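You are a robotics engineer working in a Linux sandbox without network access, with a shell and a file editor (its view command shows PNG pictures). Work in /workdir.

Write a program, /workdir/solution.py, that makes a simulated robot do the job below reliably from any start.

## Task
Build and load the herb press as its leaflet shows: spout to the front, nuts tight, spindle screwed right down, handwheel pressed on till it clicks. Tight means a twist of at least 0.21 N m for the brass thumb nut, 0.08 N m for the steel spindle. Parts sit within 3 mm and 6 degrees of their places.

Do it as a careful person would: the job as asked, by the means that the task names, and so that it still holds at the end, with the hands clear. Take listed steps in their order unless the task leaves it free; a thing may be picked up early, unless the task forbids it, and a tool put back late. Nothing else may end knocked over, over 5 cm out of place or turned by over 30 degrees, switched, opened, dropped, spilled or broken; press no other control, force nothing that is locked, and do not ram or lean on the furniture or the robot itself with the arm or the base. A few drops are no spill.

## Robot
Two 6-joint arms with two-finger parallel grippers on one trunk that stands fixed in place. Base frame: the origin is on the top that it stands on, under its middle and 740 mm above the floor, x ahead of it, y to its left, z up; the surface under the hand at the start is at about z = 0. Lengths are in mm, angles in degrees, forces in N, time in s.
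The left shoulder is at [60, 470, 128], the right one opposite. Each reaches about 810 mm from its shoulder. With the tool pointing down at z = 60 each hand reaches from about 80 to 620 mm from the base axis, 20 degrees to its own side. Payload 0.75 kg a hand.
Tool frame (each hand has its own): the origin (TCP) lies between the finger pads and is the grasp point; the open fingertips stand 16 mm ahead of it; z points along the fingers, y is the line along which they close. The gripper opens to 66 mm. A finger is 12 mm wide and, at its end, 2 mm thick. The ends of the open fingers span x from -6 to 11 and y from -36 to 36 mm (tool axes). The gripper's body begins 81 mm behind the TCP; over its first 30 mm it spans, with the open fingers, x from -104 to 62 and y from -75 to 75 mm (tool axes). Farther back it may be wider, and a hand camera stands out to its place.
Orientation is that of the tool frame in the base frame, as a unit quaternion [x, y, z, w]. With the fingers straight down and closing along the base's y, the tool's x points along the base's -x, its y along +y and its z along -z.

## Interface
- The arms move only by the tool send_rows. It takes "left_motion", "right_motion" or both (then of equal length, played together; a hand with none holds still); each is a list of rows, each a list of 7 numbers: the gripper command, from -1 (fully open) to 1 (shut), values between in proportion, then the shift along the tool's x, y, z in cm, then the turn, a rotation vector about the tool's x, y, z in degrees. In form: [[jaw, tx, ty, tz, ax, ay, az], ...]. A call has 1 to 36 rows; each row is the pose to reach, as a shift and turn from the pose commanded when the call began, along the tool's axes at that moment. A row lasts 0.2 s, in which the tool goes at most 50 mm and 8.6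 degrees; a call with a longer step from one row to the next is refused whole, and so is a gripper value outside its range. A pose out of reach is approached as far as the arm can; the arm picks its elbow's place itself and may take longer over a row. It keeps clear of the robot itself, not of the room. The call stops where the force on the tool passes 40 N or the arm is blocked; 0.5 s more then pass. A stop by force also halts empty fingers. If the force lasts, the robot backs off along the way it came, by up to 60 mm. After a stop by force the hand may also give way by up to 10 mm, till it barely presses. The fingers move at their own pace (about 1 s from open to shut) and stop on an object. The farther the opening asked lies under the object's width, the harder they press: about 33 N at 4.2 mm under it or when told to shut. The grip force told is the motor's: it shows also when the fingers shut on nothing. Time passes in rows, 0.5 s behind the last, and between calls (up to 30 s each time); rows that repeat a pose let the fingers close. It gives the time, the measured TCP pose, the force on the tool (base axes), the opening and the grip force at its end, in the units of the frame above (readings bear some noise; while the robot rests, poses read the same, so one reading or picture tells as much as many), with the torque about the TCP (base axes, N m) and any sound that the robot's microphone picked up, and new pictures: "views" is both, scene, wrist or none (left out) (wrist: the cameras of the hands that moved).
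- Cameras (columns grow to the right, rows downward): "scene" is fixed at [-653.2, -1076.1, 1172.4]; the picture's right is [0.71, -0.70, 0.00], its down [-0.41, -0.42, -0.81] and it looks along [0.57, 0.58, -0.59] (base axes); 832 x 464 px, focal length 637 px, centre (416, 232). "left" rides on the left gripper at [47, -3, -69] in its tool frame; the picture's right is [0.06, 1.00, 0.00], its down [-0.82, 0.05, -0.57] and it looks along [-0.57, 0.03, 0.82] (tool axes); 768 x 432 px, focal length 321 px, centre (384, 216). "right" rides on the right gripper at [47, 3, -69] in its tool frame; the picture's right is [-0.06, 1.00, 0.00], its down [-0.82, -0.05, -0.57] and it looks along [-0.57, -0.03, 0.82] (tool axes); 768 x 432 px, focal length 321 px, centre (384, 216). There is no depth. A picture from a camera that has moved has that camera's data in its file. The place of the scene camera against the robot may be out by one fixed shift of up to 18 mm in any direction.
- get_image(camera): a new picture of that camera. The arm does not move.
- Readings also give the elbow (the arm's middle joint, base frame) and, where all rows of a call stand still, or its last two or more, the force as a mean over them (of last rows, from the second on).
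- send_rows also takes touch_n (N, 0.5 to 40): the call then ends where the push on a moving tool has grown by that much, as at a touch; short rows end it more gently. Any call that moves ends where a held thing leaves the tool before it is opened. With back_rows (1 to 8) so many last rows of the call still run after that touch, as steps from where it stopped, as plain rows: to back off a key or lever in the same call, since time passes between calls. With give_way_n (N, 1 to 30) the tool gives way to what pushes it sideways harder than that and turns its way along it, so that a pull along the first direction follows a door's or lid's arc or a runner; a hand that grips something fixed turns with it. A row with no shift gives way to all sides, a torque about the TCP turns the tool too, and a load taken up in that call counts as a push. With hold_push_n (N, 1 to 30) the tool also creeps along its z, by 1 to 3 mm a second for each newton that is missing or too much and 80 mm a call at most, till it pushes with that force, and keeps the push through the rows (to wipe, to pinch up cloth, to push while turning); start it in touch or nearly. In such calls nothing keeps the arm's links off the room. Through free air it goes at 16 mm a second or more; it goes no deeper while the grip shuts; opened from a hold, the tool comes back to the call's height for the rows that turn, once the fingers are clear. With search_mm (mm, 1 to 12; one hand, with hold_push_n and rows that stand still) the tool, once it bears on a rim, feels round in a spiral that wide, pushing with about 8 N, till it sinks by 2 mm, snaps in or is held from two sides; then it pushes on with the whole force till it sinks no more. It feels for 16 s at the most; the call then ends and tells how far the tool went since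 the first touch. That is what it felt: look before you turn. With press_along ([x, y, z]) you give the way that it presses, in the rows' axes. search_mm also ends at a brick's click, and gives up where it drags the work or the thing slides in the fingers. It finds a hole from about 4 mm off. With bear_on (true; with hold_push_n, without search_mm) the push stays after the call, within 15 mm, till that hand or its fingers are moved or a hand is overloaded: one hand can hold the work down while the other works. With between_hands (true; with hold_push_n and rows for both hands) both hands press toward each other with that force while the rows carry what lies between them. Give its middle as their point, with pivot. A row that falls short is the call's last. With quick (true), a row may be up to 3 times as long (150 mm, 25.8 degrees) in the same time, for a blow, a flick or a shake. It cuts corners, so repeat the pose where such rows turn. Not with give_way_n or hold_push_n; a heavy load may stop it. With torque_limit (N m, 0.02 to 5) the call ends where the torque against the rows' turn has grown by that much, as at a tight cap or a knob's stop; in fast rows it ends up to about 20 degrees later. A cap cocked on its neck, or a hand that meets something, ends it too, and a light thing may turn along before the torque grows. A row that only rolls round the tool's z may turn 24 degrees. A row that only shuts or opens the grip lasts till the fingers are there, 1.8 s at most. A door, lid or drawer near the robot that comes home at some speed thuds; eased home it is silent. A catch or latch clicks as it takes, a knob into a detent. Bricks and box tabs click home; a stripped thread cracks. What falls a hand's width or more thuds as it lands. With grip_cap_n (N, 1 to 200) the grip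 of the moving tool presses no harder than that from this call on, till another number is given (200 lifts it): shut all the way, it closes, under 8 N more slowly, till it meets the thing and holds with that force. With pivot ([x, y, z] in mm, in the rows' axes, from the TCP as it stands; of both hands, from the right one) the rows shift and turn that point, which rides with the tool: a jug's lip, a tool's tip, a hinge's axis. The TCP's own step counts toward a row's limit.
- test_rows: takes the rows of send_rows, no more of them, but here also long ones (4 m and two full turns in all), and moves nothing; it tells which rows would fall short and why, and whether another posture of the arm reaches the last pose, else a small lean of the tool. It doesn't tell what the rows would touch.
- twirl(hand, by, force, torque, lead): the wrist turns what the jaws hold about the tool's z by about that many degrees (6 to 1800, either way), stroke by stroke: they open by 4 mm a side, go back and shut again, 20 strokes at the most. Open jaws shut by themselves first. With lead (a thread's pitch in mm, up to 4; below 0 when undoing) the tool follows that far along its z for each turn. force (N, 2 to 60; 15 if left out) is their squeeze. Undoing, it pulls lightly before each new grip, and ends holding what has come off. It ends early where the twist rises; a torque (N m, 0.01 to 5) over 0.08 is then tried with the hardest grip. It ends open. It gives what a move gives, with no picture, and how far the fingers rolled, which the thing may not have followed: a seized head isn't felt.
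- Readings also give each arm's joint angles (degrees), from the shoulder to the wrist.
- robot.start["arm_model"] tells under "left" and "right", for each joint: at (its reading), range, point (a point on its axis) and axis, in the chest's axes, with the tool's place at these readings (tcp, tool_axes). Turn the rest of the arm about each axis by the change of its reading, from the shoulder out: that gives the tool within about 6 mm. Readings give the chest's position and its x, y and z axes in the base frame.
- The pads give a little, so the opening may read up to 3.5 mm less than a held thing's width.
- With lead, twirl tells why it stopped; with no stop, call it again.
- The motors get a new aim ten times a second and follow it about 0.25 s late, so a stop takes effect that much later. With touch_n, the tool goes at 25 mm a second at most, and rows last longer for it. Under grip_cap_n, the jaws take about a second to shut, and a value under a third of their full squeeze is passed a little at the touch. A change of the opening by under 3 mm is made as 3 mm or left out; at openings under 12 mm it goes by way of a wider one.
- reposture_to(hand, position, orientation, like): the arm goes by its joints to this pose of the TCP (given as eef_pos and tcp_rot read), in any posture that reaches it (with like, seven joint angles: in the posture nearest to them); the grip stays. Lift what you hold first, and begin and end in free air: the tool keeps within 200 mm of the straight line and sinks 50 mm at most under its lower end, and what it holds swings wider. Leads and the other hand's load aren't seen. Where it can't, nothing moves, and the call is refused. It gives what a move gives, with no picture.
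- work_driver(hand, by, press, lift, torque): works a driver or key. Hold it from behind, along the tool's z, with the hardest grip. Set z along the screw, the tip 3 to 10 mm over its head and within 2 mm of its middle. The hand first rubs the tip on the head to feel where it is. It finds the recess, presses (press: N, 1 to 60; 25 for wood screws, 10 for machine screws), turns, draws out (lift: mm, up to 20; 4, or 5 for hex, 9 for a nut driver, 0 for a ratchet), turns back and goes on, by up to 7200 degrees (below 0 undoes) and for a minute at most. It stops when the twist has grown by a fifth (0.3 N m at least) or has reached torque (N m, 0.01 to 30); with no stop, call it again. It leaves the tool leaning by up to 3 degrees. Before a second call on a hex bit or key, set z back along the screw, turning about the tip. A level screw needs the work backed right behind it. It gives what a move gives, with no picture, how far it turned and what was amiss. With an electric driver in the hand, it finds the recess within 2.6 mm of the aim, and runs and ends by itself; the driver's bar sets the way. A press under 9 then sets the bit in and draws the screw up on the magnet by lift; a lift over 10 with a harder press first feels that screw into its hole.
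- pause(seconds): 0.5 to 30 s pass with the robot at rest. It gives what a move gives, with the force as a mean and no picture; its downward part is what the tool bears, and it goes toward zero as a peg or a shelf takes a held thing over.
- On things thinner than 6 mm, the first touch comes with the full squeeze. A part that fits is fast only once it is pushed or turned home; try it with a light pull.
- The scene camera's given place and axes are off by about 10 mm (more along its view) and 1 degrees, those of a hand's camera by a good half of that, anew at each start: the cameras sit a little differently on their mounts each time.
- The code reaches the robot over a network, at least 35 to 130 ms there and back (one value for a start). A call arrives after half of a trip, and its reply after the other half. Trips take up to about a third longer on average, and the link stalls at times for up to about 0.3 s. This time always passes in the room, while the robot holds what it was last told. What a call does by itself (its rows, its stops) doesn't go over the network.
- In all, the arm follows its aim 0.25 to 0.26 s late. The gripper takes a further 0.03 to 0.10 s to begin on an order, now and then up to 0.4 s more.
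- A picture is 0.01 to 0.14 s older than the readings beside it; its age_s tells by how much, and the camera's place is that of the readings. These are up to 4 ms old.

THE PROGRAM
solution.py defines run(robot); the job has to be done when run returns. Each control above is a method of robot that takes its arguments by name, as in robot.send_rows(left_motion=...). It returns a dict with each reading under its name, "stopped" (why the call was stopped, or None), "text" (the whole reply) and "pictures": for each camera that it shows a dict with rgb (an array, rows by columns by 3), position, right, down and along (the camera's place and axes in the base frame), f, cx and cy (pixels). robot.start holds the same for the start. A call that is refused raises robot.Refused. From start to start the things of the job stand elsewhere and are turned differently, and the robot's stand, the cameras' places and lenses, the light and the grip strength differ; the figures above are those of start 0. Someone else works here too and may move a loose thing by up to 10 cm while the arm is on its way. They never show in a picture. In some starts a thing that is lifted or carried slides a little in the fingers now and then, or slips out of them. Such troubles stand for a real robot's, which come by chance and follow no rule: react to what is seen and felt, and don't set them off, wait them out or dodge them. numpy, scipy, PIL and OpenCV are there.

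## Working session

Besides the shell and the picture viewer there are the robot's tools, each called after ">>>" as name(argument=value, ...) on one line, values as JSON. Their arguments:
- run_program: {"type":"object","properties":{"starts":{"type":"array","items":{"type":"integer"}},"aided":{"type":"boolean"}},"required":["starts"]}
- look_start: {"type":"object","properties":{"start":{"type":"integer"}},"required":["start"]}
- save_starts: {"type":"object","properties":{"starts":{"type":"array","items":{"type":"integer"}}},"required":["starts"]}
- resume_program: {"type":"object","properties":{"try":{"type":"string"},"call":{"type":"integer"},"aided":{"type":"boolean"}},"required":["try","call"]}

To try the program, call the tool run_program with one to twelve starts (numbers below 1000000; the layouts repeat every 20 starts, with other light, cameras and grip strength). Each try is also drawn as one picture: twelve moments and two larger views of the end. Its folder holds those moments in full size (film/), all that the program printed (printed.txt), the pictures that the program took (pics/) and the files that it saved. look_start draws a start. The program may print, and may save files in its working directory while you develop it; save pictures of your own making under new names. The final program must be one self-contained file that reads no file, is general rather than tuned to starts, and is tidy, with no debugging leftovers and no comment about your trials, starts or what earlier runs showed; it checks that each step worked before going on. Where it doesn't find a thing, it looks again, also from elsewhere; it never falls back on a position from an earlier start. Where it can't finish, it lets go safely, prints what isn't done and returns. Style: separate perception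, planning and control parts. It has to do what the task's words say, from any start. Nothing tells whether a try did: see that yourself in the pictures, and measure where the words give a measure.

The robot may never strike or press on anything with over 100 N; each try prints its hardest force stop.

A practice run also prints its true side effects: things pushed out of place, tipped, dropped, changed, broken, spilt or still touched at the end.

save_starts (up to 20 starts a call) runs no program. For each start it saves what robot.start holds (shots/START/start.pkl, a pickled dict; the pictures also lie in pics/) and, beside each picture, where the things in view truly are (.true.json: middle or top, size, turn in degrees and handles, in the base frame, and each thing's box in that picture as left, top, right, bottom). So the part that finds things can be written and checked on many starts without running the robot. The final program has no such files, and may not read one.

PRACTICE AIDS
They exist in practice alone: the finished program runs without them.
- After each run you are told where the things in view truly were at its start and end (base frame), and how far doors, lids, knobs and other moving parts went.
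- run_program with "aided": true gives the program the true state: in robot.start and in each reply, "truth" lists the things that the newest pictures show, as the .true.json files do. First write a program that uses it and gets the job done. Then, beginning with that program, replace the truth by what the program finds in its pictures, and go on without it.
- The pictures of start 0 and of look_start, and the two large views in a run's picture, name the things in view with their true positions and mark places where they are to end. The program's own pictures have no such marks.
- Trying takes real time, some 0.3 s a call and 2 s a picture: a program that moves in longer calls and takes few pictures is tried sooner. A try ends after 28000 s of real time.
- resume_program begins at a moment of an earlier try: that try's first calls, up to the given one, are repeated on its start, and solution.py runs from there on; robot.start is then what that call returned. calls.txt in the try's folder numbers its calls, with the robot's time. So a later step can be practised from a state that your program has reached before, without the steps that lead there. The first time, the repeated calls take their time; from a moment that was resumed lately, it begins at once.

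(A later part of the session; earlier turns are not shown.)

```bash
cd /workdir && cat src/f_skills.py src/g_job.py
```

```text
# ======================================================================================
# Control: picking, inserting, screwing and pressing
# ======================================================================================

class Worker:
    """The two arms and what they can do. One works while the other waits at its side."""

    SURVEY = ((130, 230, 270, 0, -6, 0), (240, 240, 280, 0, 0, 0), (340, 260, 280, 0, 5, 0),
              (420, 240, 290, 0, 20, 0), (340, 90, 290, -10, 25, 0), (290, 60, 260, -30, 0, 0),
              (170, 70, 260, -20, 0, 0), (340, 130, 250, -60, 0, -60), (330, 100, 240, -60, 0, 70))
    REST = (270, 450, 270, 0, 0, 0)
    SEARCH_VIEWS = ((260, 30, 0), (260, 30, 45), (260, 30, -45), (330, 40, 0))
    CHECK_VIEWS = ((190, 12, None), (200, 30, 60), (200, 30, -60))
    INSPECTION_RISE, STROKE = 55.0, 160 * DEG
    NEAR_MISSES = ((0, 0), (0, 0), (-1, 0), (1, 0), (0, 1), (0, -1), (-1.4, 1.4), (1.4, -1.4), (1.4, 1.4), (-1.4, -1.4))

    def __init__(self, robot):
        self.arms = [Arm(robot, side) for side in ("left", "right")]
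        self.scene = self.planner = self.hold = None
        self.busy = None

    # ---- getting about

    @staticmethod
    def station(arm, x, y, z, yaw, pitch, roll):
        """A pose of the left tool, mirrored for the right."""
        side = np.sign(arm.linkage.shoulder[1])
        axes = rot_z(side * yaw * DEG) @ rot_y(-pitch * DEG) @ FINGERS_DOWN @ rot_z(side * roll * DEG)
        return frame((x, side * y, z), axes)

    def travel(self, arm, tool):
        if self.busy not in (None, arm):
            self.rest(self.busy)
        self.busy = arm
        if not arm.swing(self.planner.route(arm, tool, self.hold)):
            self.check_hold(arm)
            raise Trouble(f"the {arm.side} arm was stopped: {arm.reply['stopped']}")

    def rest(self, arm):
        self.travel(arm, self.station(arm, *self.REST))
        self.busy = None

    def look(self, arm):
        shot = arm.look()
        self.scene.sight(shot)
        return shot

    # ---- finding things

    def survey(self):
        """Looks over the table with both hands, and finds the base and the parts."""
        shots = {}
        self.arms[1].swing([self.arms[1].calibration.joints(self.station(self.arms[1], *self.REST))])
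        for arm in self.arms:
            shots[arm] = []
            for station in self.SURVEY:
                arm.swing([arm.calibration.joints(self.station(arm, *station))])
                shots[arm].append(arm.look())
            arm.swing([arm.calibration.joints(self.station(arm, *self.REST))])
        self.scene = first_scene([(arm.camera, shots[arm]) for arm in self.arms])
        self.planner = Planner(self.scene, self.arms)

    def nearest_arms(self, point):
        return sorted(self.arms, key=lambda arm: np.linalg.norm(point - arm.linkage.shoulder) - 90 * (arm is self.busy))

    def view(self, arm, point, distance, slant, heading=None):
        """A shot of a point; None if the hand can't get to such a view of it."""
        tool = self.planner.viewpoint(arm, point, distance, slant * DEG, heading)
        if tool is None:
            return None
        self.travel(arm, tool)
        return self.look(arm)

    def search(self, thing):
        """Looks for a thing around where it was last, from more and more places, and then all over the table."""
        scene, kind, spot = self.scene, thing.kind, thing.middle * [1, 1, 0]
        known, shots, found = scene.bodies(thing), [], []
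        for arm, (distance, slant, heading) in itertools.product(self.nearest_arms(spot), self.SEARCH_VIEWS):
            arm.set_gap(FULL_GAP)
            shots += filter(None, [self.view(arm, spot, distance, slant, heading)])
            if len(shots) > 1:
                found = find_things(shots, kind, 1, kind.rests, known, spot[:2] - 170, spot[:2] + 170)
                if found and found[0][0] > 0.45:
                    break
        else:
            for arm, station in itertools.product(self.arms, self.SURVEY[:7]):
                self.travel(arm, self.station(arm, *station))
                shots.append(self.look(arm))
            found = find_things(shots, kind, 1, kind.rests, known)
        if not found:
            raise Trouble(f"the {kind.name} was not found")
        thing.pose, thing.lost = found[0][1].pose, False

    def check_place(self, thing, place):
        """Makes sure, from more sides if need be, that a thing sits at a place."""
        arm, kind, seen = self.busy, thing.kind, None
        wanted = Thing(kind, place)
        thing.pose, thing.lost = place, False
        others = (self.view(arm, wanted.top, *view) for view in self.CHECK_VIEWS)
        for shot in filter(None, itertools.chain([self.look(arm)], others)):
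            if kind in (BAG, DIVIDER):
                if self.scene.shows_inside(shot, thing):
                    return
                continue
            pose = self.scene.locate(shot, thing, (1.8, 1.8, 1.8), (1, 1, 1 if kind.round else 3))
            if pose is not None:
                seen = Thing(kind, pose)
                turn = np.linalg.norm(twist_between(place, pose)[3:] * [1, 1, not kind.round])
                if np.linalg.norm(seen.top - wanted.top) < 3 and turn < 5 * DEG:
                    thing.pose = pose
                    return
        if seen is None:
            raise Lost(thing, "is not in its place")
        thing.pose = seen.pose
        raise Trouble(f"the {kind.name} sits badly")

    # ---- picking

    def approach(self, thing, move, hover):
        """Brings the open fingers to above a thing, looking at it on the way; gives the tool's pose for the grasp."""
        arm, grasp, kind = move.arm, move.grasp, thing.kind
        gap = opening(grasp)
        _, pose = self.planner.best_twin(arm, kind, thing.pose, grasp.pose, gap, Obstacles(self.scene, thing), 12)
        if pose is None:
            raise Trouble(f"the {kind.name} can't be reached")
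        thing.pose, tool = pose, pose @ grasp.pose
        depth = thing.body.bounds[1][2] - Body(finger_shape(round(gap)), tool).bounds[0][2]
        arm.set_gap(gap)
        self.travel(arm, shifted(tool, (depth + 28) * UP))
        for shift in ((3, 3, 1.5), (1, 1, 0.8)):
            upright = kind.round and abs(thing.pose[2, 2]) > 0.95
            seen = self.scene.locate(self.look(arm), thing, shift, (0.2, 0.2, 0.1 if upright else 1.5 * shift[0]))
            if seen is None:
                raise Lost(thing, "is not where it was")
            thing.pose, tool = seen, seen @ grasp.pose
            arm.align(shifted(tool, depth * UP), FINGERTIPS, hover, across=1.8, turn=1.5, tries=3)
        return tool

    def pick(self, thing, move):
        arm, grasp = move.arm, move.grasp
        tool = self.approach(thing, move, 5)
        arm.align(tool, FINGERTIPS, 4, across=0.6 if thing.kind in (NUT, SPINDLE) else 1.2, turn=0.7, tries=5)
        arm.dip(FINGERTIPS, carry(tool, FINGERTIPS)[2])
        hold = Hold(thing, grasp, arm.pose)
        if not self._shut_on(arm, grasp):
            arm.set_gap(opening(grasp))
            self.withdraw(arm, thing)
            raise Lost(thing, "was missed by the fingers")
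        self.hold = hold

    @staticmethod
    def _shut_on(arm, grasp):
        arm.set_gap(0)
        return -4.5 < arm.gap - grasp.width < 3

    def lift(self, arm):
        """Draws the held thing up, clear of whatever peg or hole it stood on, and sees how it sits."""
        arm.glide(shifted(arm.pose, (self.hold.thing.kind.seat + 18) * UP), step=12)
        self.watch_hold(arm)

    def check_hold(self, arm):
        """Makes sure that what the hand held is still in it."""
        hold = self.hold
        if hold is not None:
            hold.thing.pose = arm.pose @ hold.grip
            if arm.gap < max(hold.grasp.width - 6, 0.8) or "left the tool" in arm.heard:
                self.hold = None
                raise Lost(hold.thing, "slipped from the fingers")

    # ---- placing

    def bring(self, arm, goal, entry):
        """Carries the held thing to above its goal; gives the twin of the goal that it faces."""
        hold = self.hold
        _, goal = self.planner.best_twin(arm, hold.thing.kind, goal, inverse(hold.grip), opening(hold.grasp),
                                         Obstacles(self.scene, hold.thing), entry + 4 - goal[2, 3])
        if goal is None:
            raise Trouble(f"the {hold.thing.kind.name} can't be brought to its place as it is held")
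        self.travel(arm, hold.tool_for(shifted(goal, (entry + self.INSPECTION_RISE - goal[2, 3]) * UP)))
        return goal

    def watch_hold(self, arm):
        self.check_hold(arm)
        self.hold.measure(self.look(arm))

    def steer(self, arm, pose, across=0.5):
        """Brings the held thing to just above a pose, from where it can dip down to it."""
        hold = self.hold
        turn = max(across, 0.35 if hold.thing.kind is BEAM else 0.7)
        arm.align(hold.tool_for(pose), hold.foot, 4.5, across, turn)
        self.check_hold(arm)

    def lower(self, arm, goal):
        """Lowers the held thing straight down to a goal; tells whether it got there."""
        hold = self.hold
        while True:
            level = max(goal[2, 3], arm.height(hold.foot) - 20)
            if arm.height(hold.foot) > level + 6:
                arm.glide(hold.tool_for(shifted(goal, (level + 2 - goal[2, 3]) * UP)), step=4, learn=0)
            short = arm.dip(hold.foot, level, within=0.5 if level == goal[2, 3] else 4)
            self.check_hold(arm)
            if short > 4 or level == goal[2, 3]:
                return short < 2.2

    def insert(self, arm, goal, entry):
        """Finds the way into a fit from above it, and lowers the held thing to its goal."""
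        for attempt, miss in enumerate(self.NEAR_MISSES):
            mouth = shifted(goal, (*miss, entry - 1 - goal[2, 3]))
            if attempt % 2 == 0:
                self.inspect(arm, mouth)
            self.steer(arm, mouth, 2.0)
            if self.hold.seems_to_have_slid(self.look(arm)):
                self.inspect(arm, mouth)
            self.steer(arm, mouth)
            inside = max(entry - 6, goal[2, 3])
            if arm.dip(self.hold.foot, inside) < 2.2 and (inside == goal[2, 3] or self.lower(arm, goal)):
                return
            arm.glide(self.hold.tool_for(shifted(mouth, 8 * UP)), step=8)
        raise Trouble(f"the {self.hold.thing.kind.name} does not go into its place")

    def inspect(self, arm, mouth):
        """Looks at the held thing from so high up that what it goes into isn't behind it in the picture."""
        if arm.height(self.hold.foot) < mouth[2, 3] + self.INSPECTION_RISE - 15:
            arm.glide(self.hold.tool_for(shifted(mouth, self.INSPECTION_RISE * UP)))
        self.watch_hold(arm)

    def let_go(self, arm):
        """Opens the fingers and draws the hand back."""
        hold, self.hold = self.hold, None
        hold.thing.pose = arm.pose @ hold.grip
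        arm.set_gap(min(hold.grasp.width + 9, FULL_GAP))
        self.withdraw(arm, hold.thing)

    def withdraw(self, arm, thing):
        depth = thing.body.bounds[1][2] - Body(finger_shape(round(arm.gap)), arm.pose).bounds[0][2]
        if thing.kind is PILLAR and thing.pose[2, 3] > 6:
            depth += ROD_TOP - BEAM_TOP + 18
        arm.renew_aim()
        arm.glide(shifted(arm.pose, (max(depth, 0) + 22) * UP), step=8)

    def put_down(self, arm, goal):
        """Stands the held thing on the table."""
        thing = self.hold.thing
        goal = self.bring(arm, goal, goal[2, 3])
        self.watch_hold(arm)
        self.steer(arm, goal, 2.0)
        arm.dip(self.hold.foot, goal[2, 3] - 1.5, press=3)
        self.let_go(arm)
        thing.pose = goal

    def empty_hands(self):
        """Puts back where it came from what a hand still holds."""
        if self.hold is not None:
            arm, thing, origin = self.busy, self.hold.thing, self.hold.origin
            entry = origin[2, 3] + thing.kind.seat
            self.watch_hold(arm)
            self.insert(arm, self.bring(arm, origin, entry), entry)
            self.let_go(arm)

    def stand_clear(self):
        """Lets go of what is still held, once it bears on something, and takes the hands to the sides."""
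        try:
            self.empty_hands()
        except Trouble:
            if self.hold is not None:
                arm = self.busy
                while arm.height(self.hold.foot) > 0 and arm.dip(self.hold.foot, arm.height(self.hold.foot) - 8, 3) < 4:
                    pass
                self.let_go(arm)
        if self.busy is not None:
            self.rest(self.busy)

    # ---- screwing and pressing

    def screw(self, thing, pitch, twist):
        """Runs a thing down its thread, stroke by stroke, till it has taken this twist in two grips running."""
        move = self.planner.regrasp(thing, 9 * DEG)
        arm, sink, tight = move.arm, pitch * self.STROKE / np.pi, 0
        self.pick(thing, move)
        self.hold = None
        for _ in range(30):
            if tight or not arm.roll(self.STROKE, 10, sink, torque_limit=0.1):
                tight = tight + 1 if self._tighten(arm, twist) else 0
            else:
                thing.pose = shifted(thing.pose, -sink * UP)
            arm.set_gap(move.grasp.width + 11)
            if tight == 2 or not self._regrip(arm, thing, move.grasp):
                break
        arm.set_gap(move.grasp.width + 11)
        self.withdraw(arm, thing)
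        if tight < 2:
            raise Trouble(f"the {thing.kind.name} is not tight")

    def _regrip(self, arm, thing, grasp):
        """Turns the open fingers back round a thing and shuts them on it where it now is; tells whether they hold it."""
        arm.renew_aim()
        if not arm.roll(-self.STROKE, 22):
            return False
        seen = self.scene.locate(self.look(arm), thing, (0.4, 0.4, 1.5), (0.1, 0.1, 0.1))
        if seen is not None:
            thing.pose = shifted(thing.pose, (seen[2, 3] - thing.pose[2, 3]) * UP)
        pinch, goal = carry(inverse(grasp.pose), grasp.pinch), carry(thing.pose, grasp.pinch)
        miss = goal - carry(arm.pose, pinch)
        if np.linalg.norm(miss[:2]) > 2.2 or miss[2] > 3:
            arm.align(shifted(arm.pose, miss), pinch, 1.5, across=1.0, turn=1.5, tries=3)
        arm.dip(pinch, goal[2], within=1.2, press=2)
        return self._shut_on(arm, grasp) and np.linalg.norm((goal - carry(arm.pose, pinch))[:2]) < 4.5

    def _tighten(self, arm, twist):
        """Turns on by small steps; tells whether the twist came to well above the one asked."""
        last, most = 0.0, 0.0
        for count in range(18):
            if most > twist + 0.11 or (count > 6 and most < 0.11) or arm.q[5] > self.STROKE + 6 * DEG:
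                break
            arm.roll(arm.q[5] + 3.5 * DEG, 4)
            last, most = arm.twist, max(most, (last + arm.twist) / 2)
        return most > max(twist + 0.06, 0.18)

    def press(self, thing):
        """Pushes on a thing's top with shut fingers, harder and harder, till it clicks."""
        move = self.planner.regrasp(thing, 17 * DEG)
        arm, axes = move.arm, self.approach(thing, move, 14)[:3, :3]
        tip = np.array([3.4 - 4 * np.sign(axes[2, 0]), 0, FINGERTIP])
        clicks = arm.clicks
        arm.set_gap(0)
        arm.align(frame(thing.top - axes @ tip, axes), tip, 8, across=1.0, turn=1.5)
        arm.dip(tip, thing.top[2] - 2, press=3)
        touching = arm.aim
        for _ in range(12):
            if arm.clicks > clicks or arm.thrust > 34 or arm.reply["stopped"]:
                break
            arm.push(np.clip((38 - arm.thrust) / 4, 1.5, 5))
        arm.send([touching])
        self.withdraw(arm, thing)
        if arm.clicks == clicks:
            raise Trouble(f"the {thing.kind.name} does not click")
# ======================================================================================
# The job
# ======================================================================================

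TRIES = 12


def place_of(scene, step, height=None):
    """Where a step's part is to sit, or to be at a height: on the base's axes, centred on the part that takes it."""
    pose = scene.base @ frame((*step.place[:2], height or step.place[2]))
    if step.on is not None:
        under = scene.in_press(step.on)
        pose[:2, 3] = (under.top if under.kind in (CYLINDER, SPINDLE) else under.pose[:3, 3])[:2]
    return pose


def take_part(worker, things, goal, rise):
    """Takes up the handiest of these things so that it can reach a goal, by a stopover if need be."""
    for _ in range(4):
        plans = [(*worker.planner.carry(thing, goal, rise), thing) for thing in things]
        _, move, thing = min(plans, key=lambda plan: plan[0])
        worker.pick(thing, move)
        worker.lift(move.arm)
        if move.final:
            return move.arm, thing
        worker.put_down(move.arm, move.goal)
        things = [thing]
    raise Trouble(f"the {things[0].kind.name} can't be taken so that it reaches its place")


def part_already_set(worker, step):
    """Looks for any lost part of a step's kind; gives the part that is in the step's place already, if there is one."""
    for thing in worker.scene.loose(step.kind):
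        highest = step.release if step.twist else step.place[2]
        place = place_of(worker.scene, step, np.clip(thing.pose[2, 3], step.place[2], highest))
        if np.linalg.norm((thing.middle - place[:3, 3])[:2]) < 40:
            with contextlib.suppress(Trouble):
                worker.check_place(thing, place)
                return thing
        if thing.lost:
            worker.search(thing)
    return None


def set_part(worker, step):
    """Sets a step's part into its place, or onto the start of its thread; gives the part."""
    goal = place_of(worker.scene, step, step.release)
    arm, thing = take_part(worker, worker.scene.loose(step.kind), goal, step.entry + 6 - goal[2, 3])
    worker.insert(arm, worker.bring(arm, goal, step.entry), step.entry)
    worker.let_go(arm)
    worker.check_place(thing, goal if step.twist else place_of(worker.scene, step))
    return thing


def fit_part(worker, step):
    thing = part_already_set(worker, step) or set_part(worker, step)
    if step.twist or step.kind is HANDWHEEL:
        if step.twist:
            worker.screw(thing, step.pitch, step.twist)
        else:
            worker.press(thing)
        worker.check_place(thing, place_of(worker.scene, step))
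    worker.scene.fitted.append(thing)


def persist(action, worker, *arguments):
    """Does something, and begins it anew with empty hands whenever it goes wrong, up to a limit."""
    for left in reversed(range(TRIES)):
        try:
            worker.empty_hands()
            return action(worker, *arguments)
        except Trouble as trouble:
            if not left:
                raise
            print(f"Trying again: {trouble}.")


def run(robot):
    worker, steps = Worker(robot), list(LEAFLET)
    try:
        persist(Worker.survey, worker)
        while steps:
            persist(fit_part, worker, steps[0])
            del steps[0]
        print("The press is built and loaded.")
    except Trouble as trouble:
        print(f"Stopped: {trouble}. Not done: {', '.join(step.kind.name for step in steps)}.")
    try:
        worker.stand_clear()
    except Trouble as trouble:
        print(f"The hands could not be taken to the sides: {trouble}.")
```

```bash
cd /workdir; cat dev/x_log.py dev/x_state.py dev/x_t.py dev/sm.sh dev/tr.sh dev/logs.py dev/mfit.py dev/chk.py dev/ed.py dev/build.py; ls runs | tail -15; du -sh runs; df -h /workdir
```

```text
import pickle,time,traceback
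_run=run
_L=open('trace.txt','w',buffering=1);_N=[0];_S={}
def _say(*a,**k): print(*a,file=_L,**k)
def _f(a,n=1): return '['+' '.join(f'{x:.{n}f}' for x in np.ravel(a))+']'
def _ps(P): return _f(P[:3,3]-_S.get('b',0))+_f(np.r_[P[0,2],P[1,2],yaw_of(P)]/DEG)
class _Robot:
    def __init__(s,r): s._r=r;s.start=r.start;s.Refused=r.Refused
    def __getattr__(s,n):
        f=getattr(s._r,n)
        def g(**k):
            _N[0]+=1;r=f(**k);_S['clock']=r.get('clock') or _S.get('clock')
            if 'truth' in r and n=='get_image':_S['truth']=r['truth']
            t=r['text']
            if n in('twirl',) or r.get('stopped') or 'short by' in t or any(w in t.lower() for w in('click','snap','thud','crack','sound','heard')):
                _say(f'   #{_N[0]} {n}',{a:b for a,b in k.items() if 'motion' not in a},'STOP' if r.get('stopped') else '',' | '.join(l for l in t.split('\n') if not l.startswith(('left_','right_','chest','clock')) and 'joints allow' not in l)[:700])
            return r
        return g
def _wrap(cls,name,after,before=None):
    f=getattr(cls,name)
    def g(*a,**k):
        if before: before(*a,**k)
        r=f(*a,**k)
        if after: after(r,*a,**k)
        return r
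    setattr(cls,name,g)
def _wrapf(name,after,before=None):
    f=globals()[name]
    def g(*a,**k):
        if before: before(*a,**k)
        r=f(*a,**k)
        if after: after(r,*a,**k)
        return r
    globals()[name]=g
_P=[];_fits=[]
def _tr(th):
    T=[t for t in _S.get('truth',[]) if t['name'].split()[-1]==th.kind.name.split()[-1]]
    if not T: return ''
    c=th.middle-(th.pose[:3,0]*10.5 if th.kind is PAN else 0);t=min(T,key=lambda t:np.linalg.norm(c-t['centre']))
    b=_S['b'];B=np.array([350,round(b[1]/50)*50,0])
    return f" err{_f(c-b-(t['centre']-B))} true{_f(t['centre']-B,0)} tilt {t['tilt']}"+('' if th.kind.round else f" yaw {t['yaw']}")
def _looked(r,arm):
    r.id=len(_P);_P.append(dict(n=_N[0],side=arm.side,q=r.q,gap=r.gap,f=r.focal,jpg=cv2.imencode('.jpg',r.rgb[:,:,::-1],[1,97,cv2.IMWRITE_JPEG_SAMPLING_FACTOR,cv2.IMWRITE_JPEG_SAMPLING_FACTOR_444])[1],shot=r,truth=_S.get('truth')))
    if len(_P)>44:
        _keep(_P[-4])
def _keep(p):
    s=p.pop('shot',None)
    if s is not None: p.update(tool=s.tool,mount=s.camera.mount,wood=s.camera.wood)
def _scene(r,*a):
    _S['b']=r.base[:3,3].copy();_S['scene']=r;_say('base',_f(r.base[:3,3]),_f(yaw_of(r.base)/DEG))
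    pickle.dump((r.base,[(t.kind.name,t.pose) for t in r.things],r.table.__dict__),open('scene.pkl','wb'))
    for t in r.things:_say('  ',t.kind.name,_ps(t.pose))
def _note(shot):
    if 'scene' in _S and hasattr(shot,'id'):_P[shot.id]['things']=[(t.kind.name,t.pose.copy()) for t in _S['scene'].things]
def _sc():
    s=' '.join(f'{f.score:.2f}/{f.count}' for f in _fits[-3:]);_fits.clear();return s
_wrap(Arm,'look',_looked);_wrapf('first_scene',_scene);_wrapf('fit_bodies',lambda r,*a,**k:_fits.append(r))
_wrap(Scene,'sight',lambda r,s,shot:(_note(shot),_say(f'  #{_N[0]} pic{shot.id}',_sc(),_f(twist_between(_S['t0'],shot.tool)[:3]) if r else '',end='')),lambda s,shot:(_S.update(t0=shot.tool),_fits.clear()))
_wrap(Scene,'locate',lambda r,s,shot,th,*a,**k:_say('     locate',th.kind.name,_sc(),None if r is None else _ps(r)+_tr(Thing(th.kind,r))))
_wrap(Hold,'measure',lambda r,h,shot:(_note(shot),_say('     hold',r,_sc(),_f(twist_between(inverse(h.grasp.pose),h.grip)*[1,1,1,57,57,57]),_ps(h.thing.pose),_tr(h.thing))))
_wrap(Hold,'seems_to_have_slid',lambda r,h,shot:(_note(shot),_say('     slid?',r,_sc(),_tr(Thing(h.thing.kind,shot.tool@h.grip)))))
_wrap(Worker,'pick',lambda r,w,th,m:_say(f'  #{_N[0]} gripped gap {m.arm.gap}',m.arm.reply[m.arm.side+'_grip_force'],_f(twist_between(inverse(w.hold.grasp.pose),w.hold.grip)*[1,1,1,57,57,57])),lambda w,th,m:_say(f'#{_N[0]} t={_S.get("clock")} PICK',th.kind.name,m.arm.side,round(m.grasp.lean/DEG),m.final,_ps(th.pose)))
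def _al(r,arm,pose,point,*a,**k):
    now=arm.calibration.pose(arm._nodded(arm.q,point,carry(pose,point)[2]));_S['al']=carry(pose,point)
    _say(f'  #{_N[0]} align',r,'off',_f(np.r_[carry(now,point)-carry(pose,point),twist_between(pose,now)[3:]/DEG]),f'h{arm.height(point)-carry(pose,point)[2]:.1f}',_f(arm.q/DEG,0) if k.get('tries',8)==3 or a[1:2]==(2.0,) else '')
_wrap(Arm,'align',_al)
_wrap(Arm,'dip',lambda r,arm,point,z,*a,**k:_say(f'  #{_N[0]} dip to {z:.1f} short {r:.1f} xy',_f((carry(arm.pose,point)-_S['al'])[:2]),'F',arm.reply[arm.side+'_force']))
_A=[]
_wrap(Arm,'send',lambda r,arm,aims,**k:_A.append((_N[0],arm.side,_S['pre'],np.array(aims),arm.q.copy(),r)),lambda arm,aims,**k:_S.update(pre=(arm.aim.copy(),arm.q.copy())))
_wrap(Arm,'push',lambda r,arm,*a,**k:_say(f'     #{_N[0]} push',_ps(arm.pose),'F',arm.reply[arm.side+'_force']))
_wrap(Arm,'roll',lambda r,arm,a,pace,*b,**k:_say(f' {arm.q[5]/DEG:.0f}:{arm.twist:.2f}',end='') if pace<5 else pace<20 and _say(f'  #{_N[0]} stroke',r,f'{arm.q[5]/DEG:.0f} {arm.twist:.2f} gap {arm.gap}',_f(arm.pose[:3,3]-_S['b']),'F',arm.reply[arm.side+'_force']))
_wrapf('find_things',lambda r,sh,k,*a:'scene' in _S and _say('  find',len(sh),[(round(s,2),_ps(t.pose),_tr(t)) for s,t in r]))
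_wrapf('fit_part',None,lambda w,st:_say(f'==== #{_N[0]} t={_S.get("clock")}',st.kind.name))
def _inside(r,s,shot,th):
    p=Tube(16,th.kind.face,th.kind.face+.1).surface(3)+th.pose[:3,3];p=p[shot.sees(p,s.blockers(shot,th.middle,th))];t=shot.tones(p) if len(p) else np.zeros((1,3))
    _say('     inside',r,len(p),_f(np.median(t,0),2),_f([likeness(t,(*k.tone[:2],(-9,9))).mean() for k in(SIEVE,BAG,DIVIDER)],2),_tr(th))
_wrap(Scene,'shows_inside',_inside)
_wrap(Worker,'screw',lambda r,w,th,*a:_say(),lambda w,th,*a:_say(f'#{_N[0]} SCREW'))
_wrap(Worker,'_tighten',lambda r,*a:_say(' tight',r))
_wrap(Worker,'check_place',lambda r,w,th,p:_say('     CHECKED',_f(th.top-Thing(th.kind,p).top),_tr(th)))
_ti=Trouble.__init__
def _tinit(s,*a): _ti(s,*a);_say(f'  #{_N[0]} TROUBLE',*a)
Trouble.__init__=_tinit
def run(robot):
    t0=time.time()
    try: _run(_Robot(robot))
    except Exception: _say(traceback.format_exc());print(traceback.format_exc().split(chr(10))[-2])
    for p in _P:_keep(p)
    pickle.dump(_A,open('aims.pkl','wb'))
    pickle.dump((_P,_S['scene'].base if 'scene' in _S else None),open('log.pkl','wb'));_say('end',_N[0],_S['clock'],round(time.time()-t0),round(time.process_time()))
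import io,types
_G=globals()
def _named():
    d={('g',k):v for k,v in _G.items() if isinstance(v,(type,Kind,Shape)) and getattr(v,'__module__',None)==Kind.__module__}
    for k,v in list(_G.items()):
        if isinstance(v,Kind):
            d['s',k]=v.shape
            for i,g in enumerate(v.grasps): d['gr',k,i]=g
    for i,s in enumerate(LEAFLET): d['st',i]=s
    return d
def _save(name,obj):
    ids={id(v):k for k,v in _named().items()}
    class P(pickle.Pickler):
        def persistent_id(s,o):
            if isinstance(o,_Robot): return 'robot'
            if isinstance(o,np.ndarray) and o.dtype==np.uint8 and o.size>300000: return 'none'
            return ids.get(id(o))
    P(open(name,'wb')).dump((obj,_S['b']))
def _load(name,robot):
    d=_named();d['robot']=robot;d['none']=None
    class U(pickle.Unpickler):
        def persistent_load(s,k): return d[k]
    obj,_S['b']=U(open(name,'rb')).load();_S.setdefault('clock',0);_S['al']=np.zeros(3)
    return obj
_wrapf('fit_part',None,lambda w,st:_save(f'state{_N[0]}.pkl',w))
def _run(R):
    w=_load('/workdir/runs/030_start1/state_end.pkl',R);_S['scene']=w.scene
    arm=w.busy;thing=w.scene.fitted[-1];thing.pose=frame(thing.pose[:3,3])
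    _say(w.press(arm,thing))
    seen = w.scene.locate(w.look(arm), thing, (1.5, 1.5, 1.5), (1, 1, 1))
    _say([t for t in _S['truth'] if 'wheel' in t['name'] or 'spindle' in t['name']])
#!/bin/bash
# sm.sh RUN : anomalies only
grep -E "^====|TROUBLE|STOP|heard|None|align False|inside|CHECKED|find|^end|Trace|Error|hold False|slid\? True|tight" /workdir/runs/$1/trace.txt | sed -E "s/ +/ /g; s/pic([0-9]+) [0-9.]+\/[0-9]+( \[[^]]*\])?/p\1/; s/; the commanded pose is now the measured one//; s/\[0.0 0.0 /[0 0 /; s/stops so far[^|]*\| //; s/stopped in //; s/ true\[[^]]*\]//; s/send_rows //; s/-?[0-9]+:(-?[0-9.]+)/\1/g; s/\{'torque_limit': 0.1\} STOP row [0-9]+ \([a-z]+ hand\): the torque grew by the amount asked/tq/" | awk '/^====/{printf "\n"} {printf "%s;", $0}' | cut -c1-${2:-900}; echo
#!/bin/bash
# tr.sh RUN FROMPATTERN : short trace
awk -v pat="$2" '$0~pat{p=1} p' /workdir/runs/$1/trace.txt | grep -vE "align True" | sed -E "s/ +/ /g; s/pic[0-9]+ [0-9.]+\/[0-9]+( \[[^]]*\])?//; s/; the commanded pose is now the measured one//; s/\[0.0 0.0 /[0 0 /" | cut -c1-${3:-170}
from core import *
KN={k.name:k for k in KIT}
def loadlog(run):
    P,B=pickle.load(open(f'runs/{run}/log.pkl','rb'));return P,B
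class LV(Shot):
    def __init__(s,p):
        View.__init__(s,dict(rgb=cv2.imdecode(p['jpg'],1)[:,:,::-1],f=p['f'],cx=384,cy=216),p['tool']@p['mount'],[Body(finger_shape(round(p['gap'])),p['tool'])])
        s.tool=p['tool'];s.camera=type('C',(),dict(wood=p['wood']));s.p=p
    def doubt(s,pt): return spread(.5,.1)
def tpose(t,B):
    n=t['name'].split()[-1];c=np.array(t['centre'],float);y=t['yaw']*DEG;k=[k for k in KIT if k.name.split()[-1]==n][0]
    c[2]-=k.height/2;R=rot_z(y+(np.pi/2 if n in('pan','crossbeam') else 0))
    if n=='pan': c+=R[:,0]*10.5
    return frame(c+B[:3,3]-[350,round(B[1,3]/50)*50,0],R)
def zoom(v,c,size,bodies=(),out=380,text='',blockers=()):
    p,d=v.project(c);s=size*v.focal/d;z=out/s
    im=cv2.warpAffine(v.rgb[:,:,::-1],np.array([[1/z,0,p[0]-s/2],[0,1/z,p[1]-s/2]]),(out,out),flags=cv2.INTER_CUBIC|cv2.WARP_INVERSE_MAP)
    if len(bodies):
        e=outline(v,bodies,blockers)
        for q,t in zip(e.pixels,e.tints):cv2.circle(im,tuple(((q-p+s/2)*z*8).astype(int)),7,(0,255,0) if t.any() else (255,0,255),-1,cv2.LINE_AA,3)
    im=im[::-1,::-1].copy();cv2.putText(im,text,(4,14),0,.5,(0,0,255),1,cv2.LINE_AA);return im
if __name__=='__main__':
    # run  pic:kind[:t|n|b] ...   t=truth overlay, n=none, b=believed
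    ims=[];P,B=loadlog(sys.argv[1])
    for a in sys.argv[2:]:
        if '_start' in a: P,B=loadlog(a);continue
        i,n,m,*sz=(a+':b').split(':')[:4] if a.count(':')<2 else a.split(':');p=P[int(i)];v=LV(p);k=[k for k in KIT if n in k.name][0]
        if m=='t' or (m=='n' and p['truth']): C=[tpose(t,B) for t in p['truth'] if t['name'].split()[-1]==k.name.split()[-1]]
        else: C=[T for nm,T in p['things'] if nm==k.name]
        T=min(C,key=lambda T:np.linalg.norm(T[:3,3]-v.tool[:3,3]))
        ims.append(zoom(v,carry(T,(0,0,k.face*.8)),float(sz[0]) if sz and sz[0]!='b' else k.radius*2.9,[] if m=='n' else [Body(k.shape,T)],text=a))
    grid(ims,4)
from surv import *
import logs
def cylinder(p): return Shape().solid(Tube(p['R'],0,59,p['br']+.2)).ring(p['R'],p['z']).ring(p['bore'],p['zi']).ring(p['br'],p['z0'])
def bag(p): return Shape((-.3,-.6,-1),soft=True).solid(Tube(p['R'],p['z0'],p['z'])).ring(p['R'],p['z']).ring(p['R'],p['z0']).barrel(p['R'],(0,0,7),(0,0,13))
def pan(p):
    S=Shape(None,2.).solid(Tube(49,0,19.5,p['bore']),Tube(48,0,p['floor']),Tube(p['pr']-.3,0,p['pz']-.3),block((-70,-49),(-4,4),(p['sz']-4,p['sz']+4)))
    return S.ring(p['R'],p['z']).ring(p['bore'],p['zi']).ring(p['fr'],p['floor']).ring(p['pr'],p['pz']).barrel(p['sr'],(-69,0,p['sz']),(-51,0,p['sz']))
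def sieve(p): return Shape((1,.7,-1.2)).drum(p['R'],p['z0'],p['z'],p['bore']).solid(Tube(29,0,p['floor'],p['hole'])).ring(p['hole'],p['floor']).ring(p['fr'],p['floor'])
def ram(p): return Shape().solid(Tube(p['R'],0,p['z']),Tube(p['sr'],0,29.2)).ring(p['R'],p['z']).ring(p['tr'],p['tz']).barrel(p['sr'],(0,0,10),(0,0,29)).ring(p['sr'],p['z'])
def divider(p): return Shape((1,1,1)).solid(Tube(p['R'],p['z0'],p['z'])).ring(p['R'],p['z']).ring(p['R'],p['z0'])
def pillar(p): return Shape((-1,-1,-1)).solid(Tube(p['R'],0,p['z'],p['m'])).ring(p['R'],p['z']).ring(p['m'],p['zi']).barrel(p['R'],(0,0,1),(0,0,97)).ring(p['R'],p['z0'])
def nut(p): return Shape((1,.7,-1.2),1.).drum(p['R'],p['z0'],p['z'],p['m']).solid(Tube(8,0,6,3.66))
def spindle(p):
    S=Shape(None,1.).drum(p['R'],p['c0'],p['c1']).solid(Tube(p['sr'],60,74),Tube(p['tr'],25,52),Tube(p['pr'],.5,30))
    return S.ring(p['top'],p['tz']).barrel(p['sr'],(0,0,65),(0,0,74)).barrel(p['tr'],(0,0,28),(0,0,47)).barrel(p['pr'],(0,0,3),(0,0,22))
def handwheel(p): return Shape((1,-1,-.5),ripple=.55).drum(p['R'],p['z0'],p['z']).solid(Tube(p['T'],5,p['tz']),Tube(10,0,6)).ring(p['T'],p['tz'])
def crossbeam(p):
    S=Shape((-1,0,1),2.).slab((-p['w'],p['w']),(-p['l'],p['l']),(p['z0'],p['z']))
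    return S.ring(p['c'],p['hz'],tinted=False).ring(p['h'],p['hz'],(0,72),False).ring(p['h'],p['hz'],(0,-72),False)
P=dict(cylinder=dict(R=24.8,z=59.5,bore=23.6,zi=57,br=23,z0=0),bag=dict(R=21.3,z=14,z0=4),
 pan=dict(R=48.9,z=19.5,bore=46,zi=19.5,floor=5,fr=44.6,pr=2.8,pz=9,sr=5.3,sz=12.5),sieve=dict(R=29.94,z0=0,z=10,bore=27.2,floor=4.8,hole=4.47,fr=26.2),
 ram=dict(R=22.33,z=8.5,sr=9.08,tr=7.95,tz=30),divider=dict(R=22,z=5.3,z0=1.45),pillar=dict(R=8.84,z=97.5,m=5.7,zi=98,z0=.5),nut=dict(R=13.6,z0=5.5,z=14.6,m=3.66),
 spindle=dict(R=12.5,c0=51.2,c1=64.7,sr=4.7,tr=5.5,pr=4.7,top=3.9,tz=75),handwheel=dict(R=26.7,z0=5,z=15.8,T=25.3,tz=18),crossbeam=dict(w=13.9,l=87.9,z0=1,z=18,hz=18,c=6.42,h=4.77))
def gather(names,runs,surveys,far=330):
    G={n:[] for n in names}
    for s in surveys:
        shots,T,B=loadsurvey(s)
        for t in T:
            n=t['name'].split()[-1];Q=truthpose(t)
            if n in G and Q is not None:
                c=carry(Q,(0,0,KN[n].face));vs=[v for v in shots if np.linalg.norm(c-v.eye)<far+60 and v.sees(c[None])[0]]
                G[n]+=[(v,Q,'s') for v in vs]
    for r in runs:
        dz=1. if r<'011' else 0
        Pp,B=logs.loadlog(r)
        for p in Pp[18:]:
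            v=None
            for t in p['truth'] or []:
                n=t['name'].split()[-1]
                if n in G and t['tilt']<2:
                    Q=logs.tpose(t,B);c=carry(Q,(0,0,KN[n].face))
                    if v is None: p['tool']=shifted(p['tool'],dz*UP);v=logs.LV(p)
                    if np.linalg.norm(c-v.eye)<190 and v.sees(c[None])[0] and np.linalg.norm(Q[:2,3]-B[:2,3])>90: G[n].append((v,Q,'c'))
    return G
if __name__=='__main__':
  names=sys.argv[1].split(',');G=gather(names,sys.argv[2].split(','),[int(x) for x in sys.argv[3].split(',') if x])
  for n in names:
    build=globals()[n];groups=[];out=[]
    for v,Q,tag in G[n]:
        cov=spread((1,1,.5),(.15,.15,1)) if tag=='s' else spread((.6,.6,.3),(.15,.15,1))
        f=fit_bodies(v,[Body(KN[n].shape,Q)],Q[:3,3],spread((2,2,2),(.2,.2,1)),width=4);out.append((tag=='c',f.score,*twist_between(Q,f.motion@Q)[:3]))
        if f.score>.3:
            w=View(dict(rgb=v.rgb,f=v.focal,cx=384,cy=216),inverse(Q)@v.pose,[b.moved(inverse(Q)) for b in v.blockers]);groups.append(dict(views=[(w,None)],pose=frame(),pivot=np.zeros(3),cov=cov*.15))
    out=np.array(out);print(n,len(groups),'far',np.median(out[out[:,0]==0],0)[1:],'close',out[out[:,0]==1][:,1:].round(1).tolist())
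    for rep in range(2):calibrate_shape(lambda p,a:[Body(build(p))],P[n],list(P[n]),groups,iters=4,verbose=rep,sig={k:1 for k in P[n]})
from logs import *
# errors of on-table / in-hand fits against truth: RUNS kinds sizedoubt
for r in sys.argv[1].split(','):
    P,B=loadlog(r)
    for i,p in enumerate(P):
        if i<18: continue
        v=None
        for t in p['truth'] or []:
            n=t['name'].split()[-1]
            if n not in sys.argv[2].split(',') or t['tilt']>3: continue
            k=[k for k in KIT if k.name.split()[-1]==n][0];Q=tpose(t,B);c=carry(Q,(0,0,k.face))
            if v is None:
                if r<'011':p['tool']=shifted(p['tool'],UP)
                v=LV(p)
            if np.linalg.norm(c-v.eye)>170 or not v.within(v.project(c)[0]): continue
            o=f'{r} {i} {n} d{np.linalg.norm(c-v.eye):.0f}'
            for sd in (1e-5,.004,.015):
                f=fit_bodies(v,[Body(k.shape,Q)],c,spread((2,2,1),(.3,.3,.3)),width=6,size_doubt=sd);o+=f' | {f.score:.2f}/{f.count} {twist_between(Q,f.motion@Q)[:3].round(1)}'
            print(o)
def sub(p,*pairs):
    import glob
    p=glob.glob('/workdir/src/'+p+'*')[0] if '/' not in p else p
    s=open(p).read()
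    for a,b in zip(pairs[::2],pairs[1::2]):
        if isinstance(a,tuple):
            i=s.index(a[0]);j=s.index(a[1],i+1) if a[1] else len(s);s=s[:i]+b+s[j:]
        else:
            assert a in s,(p,a)
            s=s.replace(a,b)
    open(p,'w').write(s)
import glob,sys
parts=[open(f).read().rstrip('\n') for f in sorted(glob.glob('/workdir/src/*.py'))]
for f in sys.argv[1:]: parts.append(open(f).read().rstrip('\n'))
open('/workdir/solution.py','w').write('\n\n\n'.join(parts)+'\n')
compile(open('/workdir/solution.py').read(),'s','exec')
027_start1
028_start1
029_start1
030_start1
031_start1
032_start0
032_start13
032_start15
032_start2
032_start3
032_start4
032_start5
032_start7
032_start8
032_start9
2.1G	runs
Filesystem      Size  Used Avail Use% Mounted on
/dev/vda        252G  3.7G   78G   5% /
```

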